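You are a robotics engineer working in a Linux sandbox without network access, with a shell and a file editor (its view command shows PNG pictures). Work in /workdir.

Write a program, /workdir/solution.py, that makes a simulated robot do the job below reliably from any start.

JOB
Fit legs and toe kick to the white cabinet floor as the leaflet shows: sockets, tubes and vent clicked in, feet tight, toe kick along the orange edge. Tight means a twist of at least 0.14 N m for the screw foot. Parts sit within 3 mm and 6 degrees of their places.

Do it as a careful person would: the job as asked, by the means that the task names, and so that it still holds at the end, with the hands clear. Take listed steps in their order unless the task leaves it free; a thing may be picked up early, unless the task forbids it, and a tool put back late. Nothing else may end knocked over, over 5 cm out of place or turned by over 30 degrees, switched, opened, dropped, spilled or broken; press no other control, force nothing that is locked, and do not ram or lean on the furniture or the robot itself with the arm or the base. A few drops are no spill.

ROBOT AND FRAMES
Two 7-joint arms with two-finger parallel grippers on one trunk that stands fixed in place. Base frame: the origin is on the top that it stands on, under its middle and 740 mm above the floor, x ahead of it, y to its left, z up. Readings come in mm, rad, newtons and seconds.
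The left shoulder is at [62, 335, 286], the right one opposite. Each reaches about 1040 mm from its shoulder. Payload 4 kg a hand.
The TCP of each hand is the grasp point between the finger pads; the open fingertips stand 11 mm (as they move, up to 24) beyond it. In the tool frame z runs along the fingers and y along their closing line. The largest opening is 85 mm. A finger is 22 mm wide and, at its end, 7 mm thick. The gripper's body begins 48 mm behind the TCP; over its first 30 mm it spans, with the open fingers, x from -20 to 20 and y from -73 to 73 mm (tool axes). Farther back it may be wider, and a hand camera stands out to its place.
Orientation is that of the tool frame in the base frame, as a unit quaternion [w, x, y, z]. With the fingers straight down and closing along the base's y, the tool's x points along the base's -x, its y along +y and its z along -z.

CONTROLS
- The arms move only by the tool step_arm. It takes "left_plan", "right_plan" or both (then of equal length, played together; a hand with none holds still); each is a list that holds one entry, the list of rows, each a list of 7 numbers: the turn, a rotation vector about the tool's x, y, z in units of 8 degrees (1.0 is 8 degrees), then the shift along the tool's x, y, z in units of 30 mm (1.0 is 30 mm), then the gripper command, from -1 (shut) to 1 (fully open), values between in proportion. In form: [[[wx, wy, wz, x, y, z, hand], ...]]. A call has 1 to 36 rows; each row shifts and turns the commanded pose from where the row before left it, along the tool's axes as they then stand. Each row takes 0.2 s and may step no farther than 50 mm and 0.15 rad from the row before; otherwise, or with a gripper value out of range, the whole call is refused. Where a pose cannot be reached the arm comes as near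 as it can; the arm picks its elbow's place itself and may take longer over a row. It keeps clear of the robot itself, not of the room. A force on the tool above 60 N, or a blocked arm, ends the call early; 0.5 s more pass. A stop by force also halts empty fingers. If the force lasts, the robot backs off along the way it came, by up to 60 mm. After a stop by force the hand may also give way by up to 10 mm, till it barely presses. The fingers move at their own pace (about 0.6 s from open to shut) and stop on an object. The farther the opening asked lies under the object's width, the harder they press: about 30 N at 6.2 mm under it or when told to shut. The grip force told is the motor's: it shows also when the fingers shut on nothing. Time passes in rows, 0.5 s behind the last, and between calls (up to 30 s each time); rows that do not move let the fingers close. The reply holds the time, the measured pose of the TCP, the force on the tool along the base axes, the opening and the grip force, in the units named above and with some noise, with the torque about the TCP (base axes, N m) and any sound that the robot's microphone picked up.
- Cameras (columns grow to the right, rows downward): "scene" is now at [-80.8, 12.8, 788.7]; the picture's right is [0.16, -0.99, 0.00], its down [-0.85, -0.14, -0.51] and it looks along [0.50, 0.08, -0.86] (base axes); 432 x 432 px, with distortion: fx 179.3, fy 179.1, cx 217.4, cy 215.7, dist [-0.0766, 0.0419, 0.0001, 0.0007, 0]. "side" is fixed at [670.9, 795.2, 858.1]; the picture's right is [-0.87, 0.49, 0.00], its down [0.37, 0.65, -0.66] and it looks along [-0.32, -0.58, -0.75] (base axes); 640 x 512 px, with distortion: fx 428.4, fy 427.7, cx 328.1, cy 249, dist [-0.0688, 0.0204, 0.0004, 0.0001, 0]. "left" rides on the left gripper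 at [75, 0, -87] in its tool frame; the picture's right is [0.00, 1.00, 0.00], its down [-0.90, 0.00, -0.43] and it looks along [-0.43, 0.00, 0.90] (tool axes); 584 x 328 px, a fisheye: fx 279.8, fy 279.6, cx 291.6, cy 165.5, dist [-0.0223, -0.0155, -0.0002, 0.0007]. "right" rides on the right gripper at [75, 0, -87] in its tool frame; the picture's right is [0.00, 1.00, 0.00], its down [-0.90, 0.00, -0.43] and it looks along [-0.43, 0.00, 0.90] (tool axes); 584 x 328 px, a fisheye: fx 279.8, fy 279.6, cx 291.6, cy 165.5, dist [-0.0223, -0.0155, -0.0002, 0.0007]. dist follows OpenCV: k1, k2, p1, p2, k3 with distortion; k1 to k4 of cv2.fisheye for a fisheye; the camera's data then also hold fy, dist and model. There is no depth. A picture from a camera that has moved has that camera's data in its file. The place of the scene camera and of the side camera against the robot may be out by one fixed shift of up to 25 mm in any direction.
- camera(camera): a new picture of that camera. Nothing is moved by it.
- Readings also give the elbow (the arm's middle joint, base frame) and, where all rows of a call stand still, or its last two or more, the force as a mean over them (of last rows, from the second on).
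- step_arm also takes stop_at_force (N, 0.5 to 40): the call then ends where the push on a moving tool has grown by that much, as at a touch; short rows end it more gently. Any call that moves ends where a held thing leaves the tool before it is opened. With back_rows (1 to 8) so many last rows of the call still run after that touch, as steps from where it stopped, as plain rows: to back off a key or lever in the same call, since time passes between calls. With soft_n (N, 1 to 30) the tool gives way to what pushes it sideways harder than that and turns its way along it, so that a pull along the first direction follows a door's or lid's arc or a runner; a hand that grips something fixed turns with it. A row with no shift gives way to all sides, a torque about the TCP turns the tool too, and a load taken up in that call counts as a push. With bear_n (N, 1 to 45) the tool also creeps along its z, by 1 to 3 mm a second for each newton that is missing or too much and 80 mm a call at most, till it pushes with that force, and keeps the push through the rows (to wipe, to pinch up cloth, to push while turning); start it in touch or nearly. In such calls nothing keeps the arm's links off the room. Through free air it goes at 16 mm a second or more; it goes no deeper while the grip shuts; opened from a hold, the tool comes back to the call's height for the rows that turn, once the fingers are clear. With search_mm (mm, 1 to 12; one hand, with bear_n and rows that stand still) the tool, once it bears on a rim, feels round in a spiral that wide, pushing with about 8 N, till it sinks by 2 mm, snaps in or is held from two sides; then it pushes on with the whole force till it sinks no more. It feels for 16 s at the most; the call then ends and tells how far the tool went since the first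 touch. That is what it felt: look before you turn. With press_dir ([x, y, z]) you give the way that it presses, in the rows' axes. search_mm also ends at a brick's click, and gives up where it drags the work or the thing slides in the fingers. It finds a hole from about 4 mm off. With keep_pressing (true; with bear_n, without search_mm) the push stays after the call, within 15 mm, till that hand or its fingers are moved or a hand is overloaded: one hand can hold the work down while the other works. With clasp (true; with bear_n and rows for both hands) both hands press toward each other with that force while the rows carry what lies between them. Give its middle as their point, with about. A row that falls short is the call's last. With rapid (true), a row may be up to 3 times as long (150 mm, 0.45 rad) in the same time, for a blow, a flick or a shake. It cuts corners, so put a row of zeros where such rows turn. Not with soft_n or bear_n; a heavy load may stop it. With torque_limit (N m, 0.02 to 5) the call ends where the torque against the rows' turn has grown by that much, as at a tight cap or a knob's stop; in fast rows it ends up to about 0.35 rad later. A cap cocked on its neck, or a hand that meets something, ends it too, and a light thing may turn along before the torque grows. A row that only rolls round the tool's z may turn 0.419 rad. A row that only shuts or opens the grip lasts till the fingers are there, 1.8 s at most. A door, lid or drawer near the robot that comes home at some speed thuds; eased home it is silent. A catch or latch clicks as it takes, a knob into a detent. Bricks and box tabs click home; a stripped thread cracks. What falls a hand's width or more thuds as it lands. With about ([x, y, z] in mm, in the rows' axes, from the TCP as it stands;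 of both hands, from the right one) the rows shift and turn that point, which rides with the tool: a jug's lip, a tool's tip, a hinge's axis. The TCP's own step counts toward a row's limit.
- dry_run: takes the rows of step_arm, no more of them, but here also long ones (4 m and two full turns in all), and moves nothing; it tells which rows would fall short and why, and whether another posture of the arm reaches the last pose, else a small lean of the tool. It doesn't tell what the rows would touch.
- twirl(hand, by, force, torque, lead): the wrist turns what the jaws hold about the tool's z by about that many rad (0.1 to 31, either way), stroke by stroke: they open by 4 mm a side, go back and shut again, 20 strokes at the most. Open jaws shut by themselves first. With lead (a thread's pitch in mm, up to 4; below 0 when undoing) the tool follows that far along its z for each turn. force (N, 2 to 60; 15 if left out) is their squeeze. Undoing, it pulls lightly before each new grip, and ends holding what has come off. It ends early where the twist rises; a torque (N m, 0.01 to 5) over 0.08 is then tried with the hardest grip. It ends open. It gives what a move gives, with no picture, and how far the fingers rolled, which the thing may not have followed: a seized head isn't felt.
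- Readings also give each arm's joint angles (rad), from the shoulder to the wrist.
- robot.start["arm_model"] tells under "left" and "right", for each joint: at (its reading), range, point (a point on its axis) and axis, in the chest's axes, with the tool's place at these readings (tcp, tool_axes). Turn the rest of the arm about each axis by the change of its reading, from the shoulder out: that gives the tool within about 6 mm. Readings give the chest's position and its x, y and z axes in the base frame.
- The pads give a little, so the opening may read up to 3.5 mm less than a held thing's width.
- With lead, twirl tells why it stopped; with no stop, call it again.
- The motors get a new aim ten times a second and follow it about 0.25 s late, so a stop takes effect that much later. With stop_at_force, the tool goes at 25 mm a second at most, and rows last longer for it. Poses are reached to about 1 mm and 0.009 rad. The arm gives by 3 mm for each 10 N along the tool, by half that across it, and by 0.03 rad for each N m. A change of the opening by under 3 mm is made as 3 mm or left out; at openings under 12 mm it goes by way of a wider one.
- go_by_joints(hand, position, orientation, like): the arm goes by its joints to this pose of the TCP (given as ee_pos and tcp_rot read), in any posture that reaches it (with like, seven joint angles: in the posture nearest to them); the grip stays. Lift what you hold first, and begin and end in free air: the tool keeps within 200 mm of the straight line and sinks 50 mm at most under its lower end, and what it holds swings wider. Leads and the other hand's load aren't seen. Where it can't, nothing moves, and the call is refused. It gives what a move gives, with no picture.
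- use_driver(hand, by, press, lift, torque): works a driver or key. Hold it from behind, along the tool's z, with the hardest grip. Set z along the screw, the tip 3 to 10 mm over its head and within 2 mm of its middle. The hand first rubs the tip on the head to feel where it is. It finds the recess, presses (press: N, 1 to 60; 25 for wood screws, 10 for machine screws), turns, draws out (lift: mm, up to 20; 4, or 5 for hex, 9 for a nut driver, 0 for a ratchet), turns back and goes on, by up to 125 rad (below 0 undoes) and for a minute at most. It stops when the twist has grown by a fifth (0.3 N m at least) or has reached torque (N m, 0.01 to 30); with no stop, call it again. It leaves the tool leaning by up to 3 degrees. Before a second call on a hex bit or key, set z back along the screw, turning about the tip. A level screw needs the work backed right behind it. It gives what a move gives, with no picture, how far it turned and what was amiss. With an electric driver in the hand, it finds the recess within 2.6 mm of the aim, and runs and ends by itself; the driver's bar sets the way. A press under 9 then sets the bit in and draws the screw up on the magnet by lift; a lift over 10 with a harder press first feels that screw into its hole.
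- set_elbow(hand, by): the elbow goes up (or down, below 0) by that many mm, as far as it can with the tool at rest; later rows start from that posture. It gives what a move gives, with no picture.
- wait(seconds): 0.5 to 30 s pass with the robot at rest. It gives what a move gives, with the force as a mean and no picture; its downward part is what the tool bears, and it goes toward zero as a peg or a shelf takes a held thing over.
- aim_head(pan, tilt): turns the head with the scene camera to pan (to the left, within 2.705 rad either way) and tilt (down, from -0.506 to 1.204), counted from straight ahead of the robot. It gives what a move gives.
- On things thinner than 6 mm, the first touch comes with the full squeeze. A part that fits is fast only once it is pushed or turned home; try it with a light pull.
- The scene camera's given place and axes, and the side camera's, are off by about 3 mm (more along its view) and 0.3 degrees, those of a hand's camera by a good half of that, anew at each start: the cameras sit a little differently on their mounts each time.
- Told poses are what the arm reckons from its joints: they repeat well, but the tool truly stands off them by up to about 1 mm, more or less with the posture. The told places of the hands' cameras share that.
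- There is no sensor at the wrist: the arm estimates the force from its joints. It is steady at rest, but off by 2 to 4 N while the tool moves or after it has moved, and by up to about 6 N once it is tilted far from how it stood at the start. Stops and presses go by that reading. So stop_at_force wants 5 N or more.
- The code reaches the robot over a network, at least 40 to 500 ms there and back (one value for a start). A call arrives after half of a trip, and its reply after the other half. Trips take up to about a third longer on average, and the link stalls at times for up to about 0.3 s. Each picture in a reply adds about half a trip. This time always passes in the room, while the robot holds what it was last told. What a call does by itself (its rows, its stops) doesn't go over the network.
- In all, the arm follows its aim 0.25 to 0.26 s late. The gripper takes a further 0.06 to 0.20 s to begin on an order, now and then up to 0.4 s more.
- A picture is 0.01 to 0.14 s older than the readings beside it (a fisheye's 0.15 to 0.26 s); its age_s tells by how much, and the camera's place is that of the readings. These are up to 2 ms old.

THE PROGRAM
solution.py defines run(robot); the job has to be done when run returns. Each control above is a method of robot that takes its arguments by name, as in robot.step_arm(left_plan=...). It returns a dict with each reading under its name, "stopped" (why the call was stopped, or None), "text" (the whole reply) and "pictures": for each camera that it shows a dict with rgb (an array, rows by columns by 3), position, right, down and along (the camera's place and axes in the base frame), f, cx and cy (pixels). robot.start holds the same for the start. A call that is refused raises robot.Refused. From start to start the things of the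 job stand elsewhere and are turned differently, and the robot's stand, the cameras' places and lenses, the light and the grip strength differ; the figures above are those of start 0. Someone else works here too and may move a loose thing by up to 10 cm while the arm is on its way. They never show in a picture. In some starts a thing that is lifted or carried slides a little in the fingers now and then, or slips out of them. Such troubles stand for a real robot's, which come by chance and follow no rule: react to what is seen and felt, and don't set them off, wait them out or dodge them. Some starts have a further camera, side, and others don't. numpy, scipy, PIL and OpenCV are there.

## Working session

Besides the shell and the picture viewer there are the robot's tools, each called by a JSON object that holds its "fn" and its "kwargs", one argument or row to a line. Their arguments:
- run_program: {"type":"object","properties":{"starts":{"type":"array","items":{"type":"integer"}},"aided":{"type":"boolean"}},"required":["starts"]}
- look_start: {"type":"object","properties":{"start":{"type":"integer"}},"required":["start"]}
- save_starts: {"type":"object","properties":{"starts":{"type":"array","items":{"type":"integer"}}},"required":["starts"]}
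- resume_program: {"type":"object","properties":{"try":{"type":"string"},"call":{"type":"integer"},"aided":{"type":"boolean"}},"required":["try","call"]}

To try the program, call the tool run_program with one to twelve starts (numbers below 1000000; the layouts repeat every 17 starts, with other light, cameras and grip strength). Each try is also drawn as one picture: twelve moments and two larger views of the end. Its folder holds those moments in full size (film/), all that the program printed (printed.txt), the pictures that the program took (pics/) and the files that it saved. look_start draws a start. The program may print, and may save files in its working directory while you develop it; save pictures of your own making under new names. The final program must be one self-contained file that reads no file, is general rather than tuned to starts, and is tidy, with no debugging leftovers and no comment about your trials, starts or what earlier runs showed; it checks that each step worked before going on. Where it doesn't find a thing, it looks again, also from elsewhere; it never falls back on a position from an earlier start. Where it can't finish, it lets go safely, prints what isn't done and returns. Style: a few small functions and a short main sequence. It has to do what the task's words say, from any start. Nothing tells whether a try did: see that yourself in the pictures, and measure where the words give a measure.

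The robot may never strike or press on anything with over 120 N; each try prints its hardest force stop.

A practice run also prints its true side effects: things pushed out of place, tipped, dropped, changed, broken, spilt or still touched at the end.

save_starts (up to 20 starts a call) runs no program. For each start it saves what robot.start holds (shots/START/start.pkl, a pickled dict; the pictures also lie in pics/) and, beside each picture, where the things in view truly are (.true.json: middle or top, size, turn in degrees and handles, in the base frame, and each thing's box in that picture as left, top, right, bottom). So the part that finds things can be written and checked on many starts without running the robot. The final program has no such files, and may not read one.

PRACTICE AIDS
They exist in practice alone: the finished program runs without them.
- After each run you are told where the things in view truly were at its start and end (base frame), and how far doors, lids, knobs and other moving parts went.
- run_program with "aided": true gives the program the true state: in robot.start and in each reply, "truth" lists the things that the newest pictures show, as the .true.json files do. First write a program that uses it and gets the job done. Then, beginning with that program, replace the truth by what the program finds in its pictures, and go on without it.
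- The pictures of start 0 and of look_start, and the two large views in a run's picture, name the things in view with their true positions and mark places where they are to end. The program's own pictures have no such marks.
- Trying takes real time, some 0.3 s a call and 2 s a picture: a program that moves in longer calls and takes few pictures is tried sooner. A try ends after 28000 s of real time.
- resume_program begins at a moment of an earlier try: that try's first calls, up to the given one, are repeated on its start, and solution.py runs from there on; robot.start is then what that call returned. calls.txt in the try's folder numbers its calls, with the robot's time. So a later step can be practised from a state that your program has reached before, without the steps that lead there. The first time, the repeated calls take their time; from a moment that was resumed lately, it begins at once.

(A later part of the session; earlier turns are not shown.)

```bash
cd /workdir && ls && wc -l src/* && cat src/h_job.py
```

```text
__pycache__
core.py
dev.py
e1.py
ed.py
ex0.py
kin0.py
lg.sh
lib0.py
mk.sh
mv0.py
pics
runs
sheet.py
shots
sm.sh
solution.py
src
start0
t1.py
t2.py
t_74.py
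t_arm.py
t_cal.py
t_ch.py
t_col.py
t_dim.py
t_find.py
t_held.py
t_ins.py
t_mask.py
t_pan.py
t_peg.py
t_plan.py
t_rrt.py
t_see.py
t_sv.py
t_vent.py
truth.py
tt.py
v
   181 src/a_geom.py
   124 src/b_parts.py
   262 src/c_arm.py
   317 src/d_vision.py
   158 src/e_find.py
    89 src/f_plan.py
   261 src/g_place.py
   461 src/h_job.py
    24 src/x_drop.py
    35 src/x_exp.py
    34 src/x_full.py
    76 src/x_log.py
    35 src/x_plain.py
    32 src/x_survey.py
  2089 total


# ---------------------------------------------------------------- the job

Grasp = namedtuple("Grasp", "cost thing hand hold width posture may_fit turn_seen drag", defaults=[False, False, None])
SEATS = {SOCKET: 7.0, CLIP: 18.0, TUBE: 24.5, FOOT: 71.3, BOARD: 21.7, VENT: 71.7}     # the height of each when fitted
DEPTHS = {SOCKET: 11.0, CLIP: 8.5, TUBE: 19.5, FOOT: 28.2, BOARD: 24.3, VENT: 38.0}    # and that of its seat's rim above it
PLAY = {BOARD: (1, 1.5, 0.5), VENT: (2, 0.5, 0.5)}     # how far these may sit off their holds: along, deep and turned
PITCH, THREAD, TIGHT = 3.0, 18.5, 0.22      # a foot's lead in mm, its turn to the stop in rad, and the twist in N m


class Fitter(Workplace):
    """Carries the parts to their places, setting them down in between where one grasp will not do."""

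    def __init__(self, controls):
        super().__init__(controls)
        self.grasp = None       # by which a part is held
        self.hand = HANDS[0]    # the one at work
        self.aim = np.eye(4)    # the tool pose last gone for
        self.handle = None      # how the part fitted last was held, and the arm's posture over it
        self.shunned = []       # tool poses that have brought trouble
        self.slides = 0         # how often the toe kick has been slid toward the middle

    def cloud(self, hand):
        """Points round the gripper and on what it holds, in the tool frame."""
        if self.grasp is None or hand != self.hand:
            return super().cloud(hand)
        return np.vstack([super().cloud(hand), apply(inv(self.grasp.hold), self.grasp.thing.kind.points[::3])])

    def free_places(self, kind):
        if kind is CLIP:
            places = [frame(x, y, SEATS[kind], 180) for x, y in LEGS if x < 0]
        elif kind is BOARD:
            places = [frame(-98, 0, SEATS[kind])]
        elif kind is VENT:
            places = [frame(*dict(self.fitted).get(BOARD, np.eye(4))[:2, 3], SEATS[kind])]
        else:
            places = [frame(x, y, SEATS[kind]) for x, y in LEGS]
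        return [place for place in places
                if not any(k is kind and norm((pose - place)[:2, 3]) < 10 for k, pose in self.fitted)]

    def stopovers(self, kind, relief):
        """Resting poses on free ground, if possible within reach of both arms, and what speaks against each."""
        cells, spots = Relief.cells(), []
        near, far = np.sort([norm(cells - arm.shoulder[:2], axis=-1) for arm in self.robot.arms.values()], axis=0)
        room = Relief.CELL * cv2.distanceTransform((relief.heights == 0).astype(np.uint8), cv2.DIST_L2, 5) - kind.radius
        merits = np.where((room > 20) & (near > 260), room - 2 * (far - 680).clip(0), -np.inf)
        if relief.height(self.panel[:2, 3] + (kind.radius + 10) * np.array(SIGNS + [(0, 0)])).max() < PANEL_TOP + 1:
            spots.append((*self.panel[:2, 3], PANEL_TOP))
        while len(spots) < 3 and np.isfinite(merits.max()):
            spot = cells[np.unravel_index(merits.argmax(), merits.shape)]
            spots.append((*spot, 0))
            merits[norm(cells - spot, axis=-1) < 150] = -np.inf
        ways = [(frame(*spot, yaw) @ rest, 0.8 * rarity) for spot in spots
                for rest, (_, _, rarity) in zip(kind.rests, kind.leans) if rarity != SHAKY for yaw in kind.yaws(rest, 45)]
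        return [pose for pose, _ in ways], np.array([cost for _, cost in ways])

    def outlook(self, kind, relief, with_stopovers):
        """Poses to take the part to, the cost that is left from each, and that left from each grasp of each hand."""
        places = [self.panel @ place for place in self.free_places(kind)]
        stops, drawbacks = self.stopovers(kind, relief) if with_stopovers else ([], np.zeros(0))
        holds, widths, grasp_costs = kind.grasps
        costs = {hand: found.costs.min(2) for hand, found in options(kind, places + stops, relief, self.arms()).items()}
        for table in costs.values():
            table[:len(places), ~may_fit_with(kind, holds, widths)] = np.inf
        left = np.r_[np.zeros(len(places)), np.full(len(stops), np.inf)]
        for _ in range(4):
            onward = {hand: grasp_costs + (table + left[:, None]).min(0) for hand, table in costs.items()}
            again = np.min([(costs[hand] + onward[hand]).min(1) for hand in HANDS], axis=0)
            left[len(places):] = 1.8 + drawbacks + again[len(places):]
        return places + stops, left, onward

    def efforts(self, found, hand):
        """The costs of these options, with the way to them and the trouble that they have brought."""
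        costs = found.costs + 0.08 * abs(found.postures - self.robot.angles(hand)).max(-1) + 0.4 * (hand != self.hand)
        for tool in self.shunned:
            costs += 1.5 * (abs((found.tools - tool)[..., :3, :] / [0.3, 0.3, 0.3, 10]).max((-1, -2)) < 1)
        return costs

    def go_over(self, tool, posture):
        self.aim = tool
        self.travel(self.hand, posture)
        return self.look(self.hand)

    def best_grasp(self, thing, with_stopovers):
        relief, kind = self.relief(thing), thing.kind
        onward, grasps = self.outlook(kind, relief, with_stopovers)[2], []
        holds, widths, _ = kind.grasps
        for hand, found in options(kind, [thing.pose], relief, self.arms()).items():
            costs = self.efforts(found, hand)[0] + onward[hand][:, None]
            i, spin = np.unravel_index(costs.argmin(), costs.shape)
            grasps.append(Grasp(costs[i, spin], thing, hand, inv(thing.pose) @ found.tools[0, i, spin], widths[i],
                                found.postures[0, i, spin], may_fit_with(kind, holds, widths)[i]))
        return min(grasps, key=lambda grasp: grasp.cost)

    def shifts_to_grasp(self, thing, relief):
        """Free ways along the ground to where the part can be grasped, best first, each with the cost that is left."""
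        kind, shifts = thing.kind, lattice(*2 * [np.arange(-150.0, 151, 10)]).reshape(-1, 2)
        core = kind.middle + (kind.points[::5] - kind.middle) * (1 - 6 / np.ptp(kind.points, axis=0))
        for share in np.linspace(0.1, 1, 10):
            shifts = shifts[relief.clearance(np.array([shifted(thing.pose, *share * way) for way in shifts]), core) > 0]
        shifts = np.vstack([(0, 0), shifts[::len(shifts) // 80 + 1]])
        onward, poses = self.outlook(kind, relief, True)[2], [shifted(thing.pose, *way) for way in shifts]
        costs = norm(shifts, axis=1) / 100 + np.min([(found.costs.min(2) + onward[hand]).min(1) for hand, found
                                                     in options(kind, poses, relief, self.arms()).items()], axis=0)
        return [(shifts[i], costs[i]) for i in np.argsort(costs) if costs[i] < np.inf]

    def drags(self, thing):
        """Ways to slide a part that cannot be grasped where it lies, with the fingertips on its top."""
        relief, top = self.relief(thing), thing.points[:, 2].max()
        tools = np.array([frame(*thing.middle[:2], top, yaw, 180 + lean) @ frame(z=-tip_reach(0))
                          for yaw, lean in product(range(0, 360, 15), (0, -20, 20))])
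        for (shift, left), (hand, (arm, neighbour)) in product(self.shifts_to_grasp(thing, relief)[:6], self.arms().items()):
            costs = left
            for share in np.linspace(1, 0, 6):
                postures, strain = postures_for(arm, shifted(tools, *share * shift), relief, neighbour)
                costs = costs + (strain + tool_costs(shifted(tools, *share * shift), np.zeros(len(tools)), relief)) / 6
            i = costs.argmin()
            if costs[i] < np.inf:
                yield Grasp(costs[i], thing, hand, inv(thing.pose) @ tools[i], 0, postures[i], drag=shift)

    def choose(self, kind):
        """The best grasp on any loose part of this kind."""
        things = [thing for thing in self.loose if thing.kind is kind]
        if not things:
            raise Defeat(f"no {kind.name} is to be found")
        for with_stopovers in (False, True):
            best = min((self.best_grasp(thing, with_stopovers) for thing in things), key=lambda grasp: grasp.cost)
            if best.cost < (np.inf if with_stopovers else 3.0):
                return best
        drags = [drag for thing in things if kind is not BOARD and thing.drags < 3 for drag in self.drags(thing)]
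        if drags:
            return min(drags, key=lambda drag: drag.cost)
        self.doubted += things
        self.loose = [thing for thing in self.loose if thing not in things]
        raise Trouble(f"no way to grasp a {kind.name}")

    def approach(self, kind):
        """Go over a loose part and look again. Returns the grasp, or None if the look calls for another plan."""
        for _ in range(3):
            if not any(thing.kind is kind for thing in self.loose):
                self.seek_everywhere(kind)
        grasp = self.choose(kind)
        thing, self.hand = grasp.thing, grasp.hand
        self.park(other(self.hand))
        self.robot.grip(self.hand, opening_for(grasp.width))
        planned = thing.pose
        if not self.confirm(self.go_over(planned @ grasp.hold, grasp.posture), thing):
            return None
        change = inv(planned) @ thing.pose
        cost = tool_costs((thing.pose @ grasp.hold)[None], np.array([grasp.width]), self.relief(thing), -1)[0]
        return grasp if norm(change[:3, 3]) < 10 and norm(turn_of(change)) < 0.2 and cost < np.inf else None

    def confirm(self, view, thing):
        """Correct the thing's pose by this close view. If it or a part near it has gone, seek that and return False."""
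        self.clutter[bare_cells([view], self.panel)] = 0
        view.scene = self.known(thing)
        pose, share = fit_resting([view], thing, (1.5, 1.5, 3) if thing.sure else (3, 3, 5))
        lost = self.missing(view)
        if share > (0.25 if thing.sure or thing.kind is BOARD else 0.5):
            thing.pose, lost = pose, [part for part in lost if part is not thing or share < 0.5]
        elif thing.sure < 2:
            lost.insert(0, thing)
        for part in lost[:1]:
            self.loose.remove(part)
            self.doubted.append(part)
            self.seek(view.hand, part.kind, part.middle)
        return not lost

    def drag(self, grasp):
        thing = grasp.thing
        thing.sure, thing.drags = 0, thing.drags + 1
        if self.robot.reach(self.hand, shifted(thing.pose @ grasp.hold, z=-8), 3, 6):
            self.robot.press(self.hand, 7, grasp.drag)
            thing.pose = shifted(thing.pose, *grasp.drag)
        self.let_go(grasp.width)

    def pick(self, kind):
        """Take a loose part and lift it."""
        grasp = self.approach(kind)
        if grasp is None or grasp.drag is not None:
            return grasp and self.drag(grasp)
        robot, hand, tool = self.robot, self.hand, grasp.thing.pose @ grasp.hold
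        robot.reach(hand, tool, 5, 12)
        miss = inv(tool) @ robot.pose(hand)
        if norm(miss[:3, 3]) < 3:
            robot.grip(hand, 0)
        if abs(robot.width(hand) - grasp.width) > 4:
            grasp.thing.sure = 0
            self.let_go(grasp.width)
            raise Trouble(f"the fingers did not get hold of the {kind.name}")
        self.loose.remove(grasp.thing)
        miss = inv(tool) @ robot.pose(hand)     # the pads centre and square the part along their closing line
        self.grasp = grasp._replace(hold=grasp.hold @ frame(miss[0, 3], 0, miss[2, 3], pitch=np.degrees(turn_of(miss)[1])))
        robot.move(hand, hover_over(robot.pose(hand)), 6)
        self.check_held()
        self.check_hold(self.look(hand), lifted=True)

    def check_held(self):
        if self.robot.width(self.hand) < self.grasp.width - 6:
            raise Trouble(f"the {self.grasp.thing.kind.name} has slipped out")

    def check_hold(self, view, lifted=False):
        """Correct the hold by this view of the part. Returns False if it is not the hold that was reckoned with."""
        grasp, kind, view = self.grasp, self.grasp.thing.kind, view.close_up()
        if lifted or kind in (FOOT, BOARD):     # of the others, the parts behind them blur the outline
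            (snug, share), (slid, slid_share) = (
                fit_held(view, kind, self.robot.pose(self.hand), grasp.hold, (0.5, *play, 2 if kind is CLIP else 0.01))
                for play in (PLAY.get(kind, (0.2, 0.2, 0.2)), (3, 5, 6)))
            if slid_share > share + 0.32:
                self.grasp = grasp._replace(hold=slid, may_fit=kind is BOARD)
                return False
            if lifted:
                self.grasp = grasp._replace(hold=snug)
        if kind in (SOCKET, TUBE) and grasp.may_fit and unseen(view, Thing(kind, self.held_pose()))[0] > 0.13:
            self.grasp = self.grasp._replace(may_fit=False)
            return False
        if kind is VENT:
            return self.weigh_vent(chamfer_evidence(view, self.held_pose()))
        return kind is not SOCKET or not grasp.may_fit or self.follow_pegs(view)

    def weigh_vent(self, evidence):
        """Add to what speaks for the held vent being the way up that its hold has it; returns whether it still is."""
        grasp, belief = self.grasp, min(self.grasp.thing.belief + evidence, 3)
        grasp.thing.belief = abs(belief)
        if belief < 0:
            hold = frame(z=38, roll=180) @ grasp.hold
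            self.grasp = grasp._replace(hold=hold, may_fit=may_fit_with(VENT, hold[None], np.array([grasp.width]))[0])
        return belief >= 0

    def follow_pegs(self, view):
        """Correct the held socket's turn by the view, going halfway if it is near to the known one; returns that."""
        turn = peg_turn(view, self.robot.pose(self.hand), self.grasp.hold)
        near = abs(turn) < 6 and self.grasp.turn_seen
        self.grasp = self.grasp._replace(hold=frame(yaw=-turn / (1 + near)) @ self.grasp.hold, turn_seen=True)
        return near

    def destination(self):
        """Where to take the held part: its pose there, the arm's posture over it, and whether that is its place."""
        grasp, relief = self.grasp, self.relief()
        kind, count = grasp.thing.kind, len(self.free_places(grasp.thing.kind))
        for with_stopovers in (False, True)[not grasp.may_fit:]:
            poses, left, _ = self.outlook(kind, relief, with_stopovers)
            found = options(kind, poses, relief, self.arms([self.hand]), grasp)[self.hand]
            costs = self.efforts(found, self.hand)[:, 0] + left[:, None]
            costs[:count] += 0 if grasp.may_fit else np.inf
            if kind is SOCKET:
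                costs[:count, np.arange(24) % 6 > 0] = np.inf
            i, spin = np.unravel_index(costs.argmin(), costs.shape)
            if np.isfinite(costs[i, spin]):
                return found.tools[i, 0, spin] @ inv(grasp.hold), found.postures[i, 0, spin], i < count
        raise Trouble(f"no place to take the {kind.name} to")

    def put(self):
        """Take the held part to its place and fit it, or set it down for a better grasp."""
        robot, hand, kind = self.robot, self.hand, self.grasp.thing.kind
        pose, posture, final = self.destination()
        view = self.go_over(pose @ self.grasp.hold, posture)
        self.check_held()
        if not self.check_hold(view):
            return
        if not final:
            if not robot.reach(hand, shifted(pose @ self.grasp.hold, z=15), 5, 8):
                robot.reach(hand, shifted(pose @ self.grasp.hold, z=-1), 2, 6)
            self.check_held()
            self.grasp.thing.pose, self.grasp.thing.sure = pose, 1
            self.loose.append(self.grasp.thing)
            return self.let_go(self.grasp.width)
        place = inv(self.panel) @ pose
        view.hide(apply(self.held_pose(), kind.points))
        if self.follow_panel(view) > 10:
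            return
        self.grasp = self.grasp._replace(may_fit=kind is BOARD)     # after a failure a small part is taken anew
        seat = {CLIP: self.slip_on, FOOT: self.screw_in, BOARD: self.slip_on, VENT: self.thread_in}.get(kind, self.snap_in)
        seat(self.panel @ place, DEPTHS[kind])
        self.fitted.append((kind, min(self.free_places(kind), key=lambda free: norm((free - place)[:2, 3]))))
        self.handle = inv(self.fitted[-1][1]) @ place @ self.grasp.hold, posture
        self.let_go(self.grasp.width)
        if kind is CLIP:
            self.check_clip()

    def check_clip(self):
        """Look at the clip fitted last; if it is askew, it counts as a loose part again."""
        view, place = self.look(self.hand), self.fitted_things()[-1].pose
        fits = [fit_resting([view], Thing(CLIP, place @ frame(yaw=yaw)), (1.5, 1.5, 4)) for yaw in (0, -7, 7, -14, 14)]
        pose, share = max(fits, key=lambda entry: entry[1])
        if share > 0.33 and norm(turn_of(inv(place) @ pose)) > np.radians(3.5):
            self.fitted.pop()
            self.loose.append(Thing(CLIP, pose, sure=1))

    def held_pose(self):
        return self.robot.pose(self.hand) @ inv(self.grasp.hold)

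    def gap(self, pose):
        """How far the held part is above this pose."""
        return self.held_pose()[2, 3] - pose[2, 3]

    def lower_into(self, pose, depth):
        """Lower the held part into its seat, feeling round about if it lands on the rim."""
        robot, hand = self.robot, self.hand
        goal = pose @ self.grasp.hold
        if self.gap(pose) < depth or not robot.reach(hand, shifted(goal, z=depth + 3), 5, 9):
            robot.reach(hand, shifted(goal, z=-2), 2, 9)
        for least, options in ((3, {}), (0.7 * depth, {"search_mm": 3})):
            self.check_held()
            if self.gap(pose) > least:
                robot.press(hand, 12, **options)

    def snap_in(self, pose, depth):
        """Push the held part home till it clicks; between two attempts it may settle in the opened fingers."""
        robot, hand, clicks = self.robot, self.hand, self.robot.clicks
        self.lower_into(pose, depth)
        for force in (22, 32, 0, 22, 36):
            if robot.clicks > clicks:
                return
            if force:
                robot.press(hand, force)
            elif self.gap(pose) < 0.65 * depth:
                robot.grip(hand, self.grasp.width + 6)
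                robot.grip(hand, 0)
                self.check_held()
            else:
                break
        if robot.clicks == clicks:
            if self.grasp.thing.kind is VENT and self.gap(pose) < 3:
                self.weigh_vent(-6)
            raise Trouble(f"the {self.grasp.thing.kind.name} did not click")

    def thread_in(self, pose, depth):
        """Dip one corner of the held vent into the notch and slide it to the notch's side, then level it and push it home."""
        def tipped(y, z, roll):
            return pose @ frame(0, y - 54.5, depth + z, roll=roll) @ frame(y=54.5) @ self.grasp.hold

        if self.robot.reach(self.hand, tipped(3.5, 4, 5), 5, 9) or self.robot.reach(self.hand, tipped(3.5, -6, 5), 2, 9):
            raise Trouble("the vent does not find its notch")
        self.robot.move(self.hand, tipped(-2, -6, 5), 2)
        self.robot.move(self.hand, tipped(-1, -6, 0), 2)
        self.snap_in(pose @ frame(y=-1), depth)

    def slip_on(self, pose, depth):
        """Lower the held part to the bottom of a seat that it only rests in."""
        self.lower_into(pose, depth)
        if self.gap(pose) > 0.6 * depth:
            raise Trouble(f"the {self.grasp.thing.kind.name} does not go all the way down")

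    def screw_in(self, pose, depth):
        """Put the held foot into its tube and turn it till it is tight."""
        self.lower_into(pose, depth)
        if self.gap(pose) > 0.7 * depth:
            raise Trouble("the foot does not go into its tube")
        rolled = 0
        for _ in range(4):
            stopped = self.robot.call("twirl", hand=self.hand, by=24, force=20, torque=TIGHT, lead=PITCH)
            rolled += self.robot.reading["fingers rolled"]
            if stopped and "rose" in stopped and rolled > 0.75 * THREAD:
                return
        self.let_go(self.grasp.width)
        raise Defeat("a foot does not get tight")

    def measure_board(self):
        """Look at the fitted toe kick from above and note where it is; returns how far it is off the middle."""
        self.park(other(self.hand))
        view = self.look_down(self.hand, *apply(self.panel, np.array([[-75.0, 0, 0]]))[0, :2], 340)
        if view is None:
            raise Trouble("the toe kick cannot be looked at")
        self.follow_panel(view)
        board = dict(self.fitted)[BOARD]
        (x, y), _, _ = fit([view], BOARD, lambda _, values: self.panel @ shifted(board, *values), (0.5, 3))
        self.shift_board(x, y)
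        return board[1, 3] + y

    def shift_board(self, x, y):
        self.fitted = [(kind, shifted(pose, x, y) if kind in (BOARD, VENT) else pose) for kind, pose in self.fitted]

    def centre_board(self):
        """Return whether the toe kick is in the middle; if not, slide it there, holding it as it or the vent was last held."""
        robot, hand, (hold, posture) = self.robot, self.hand, self.handle
        offset = self.measure_board()
        if abs(offset) < min(1.5 + 0.25 * self.slides, 2.5):
            return True
        self.slides += 1
        self.travel(hand, posture)
        if not robot.reach(hand, self.panel @ self.fitted[-1][1] @ hold, 5, 10):
            robot.grip(hand, 0)
            robot.nudge(hand, *-offset * self.panel[:2, 1], stride=1, stop_at_force=12)
            self.shift_board(0, -offset)
        self.let_go(12)
        return False

    def let_go(self, width):
        robot, hand = self.robot, self.hand
        robot.grip(hand, opening_for(width))
        self.grasp = None
        robot.move(hand, hover_over(robot.pose(hand)), 10)

    def recover(self):
        """After a trouble: get the hand into free air, and look for the part if it has been dropped."""
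        robot, hand = self.robot, self.hand
        room = self.relief().clearance(robot.pose(hand)[None], self.cloud(hand))[0]
        if room < 30:
            robot.nudge(hand, z=min(40 - room, 90), stride=5)
        if self.grasp and robot.width(hand) < self.grasp.width - 6:
            thing, place, self.grasp = self.grasp.thing, self.held_pose()[:3, 3], None
            seats = [self.panel @ seat for seat in self.free_places(thing.kind)]
            seated = [Thing(thing.kind, shifted(seat, z=share * DEPTHS[thing.kind]), belief=thing.belief)
                      for seat in seats if norm(seat[:2, 3] - place[:2]) < 25 for share in (1, 0.6, 0.2)]
            if not (seated and self.inspect(seated)):
                self.seek(hand, thing.kind, place)
        if not self.free_places(BOARD):
            self.measure_board()

    def advance(self, kind):
        """Take the next step with a part of this kind; returns whether all of the kind are fitted."""
        if self.grasp:
            self.put()
        elif self.free_places(kind):
            self.pick(kind)
        return not self.free_places(kind)

    def persist(self, step, tries, failure):
        """Repeat the step till it tells that it is done, recovering from the troubles that it meets."""
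        for _ in range(tries):
            try:
                if step():
                    return
            except MISHAPS as trouble:
                print(f"Trying again: {trouble}.")
                self.shunned.append(self.aim)
                with suppress(*MISHAPS):
                    self.recover()
        raise Defeat(failure)

    def withdraw(self):
        """Set down what is still held, and take both hands away."""
        if self.grasp:
            self.grasp = self.grasp._replace(may_fit=False)
            with suppress(*MISHAPS):
                self.put()
        if self.grasp:
            with suppress(Trouble):
                self.robot.nudge(self.hand, z=-self.robot.pose(self.hand)[2, 3], stride=5, stop_at_force=6)
                self.let_go(self.grasp.width)
        for hand in HANDS:
            with suppress(Trouble):
                self.park(hand)


def run(robot):
    fitter = Fitter(robot)
    try:
        fitter.persist(fitter.get_bearings, 3, "the cabinet floor was not found")
        for kind in (SOCKET, CLIP, TUBE, FOOT, BOARD, VENT):
            fitter.persist(partial(fitter.advance, kind), 24 + 6 * COUNTS[kind], f"a {kind.name} could not be fitted")
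            if kind in (BOARD, VENT):
                fitter.persist(fitter.centre_board, 8, "the toe kick does not stay in the middle")
        print("All parts are fitted.")
    except Defeat as defeat:
        left = [f"{kind.name} x{len(fitter.free_places(kind))}" for kind in COUNTS if fitter.free_places(kind)]
        print(f"Not finished: {defeat}. Not fitted: {', '.join(left) or 'nothing'}.")
    finally:
        fitter.withdraw()
```

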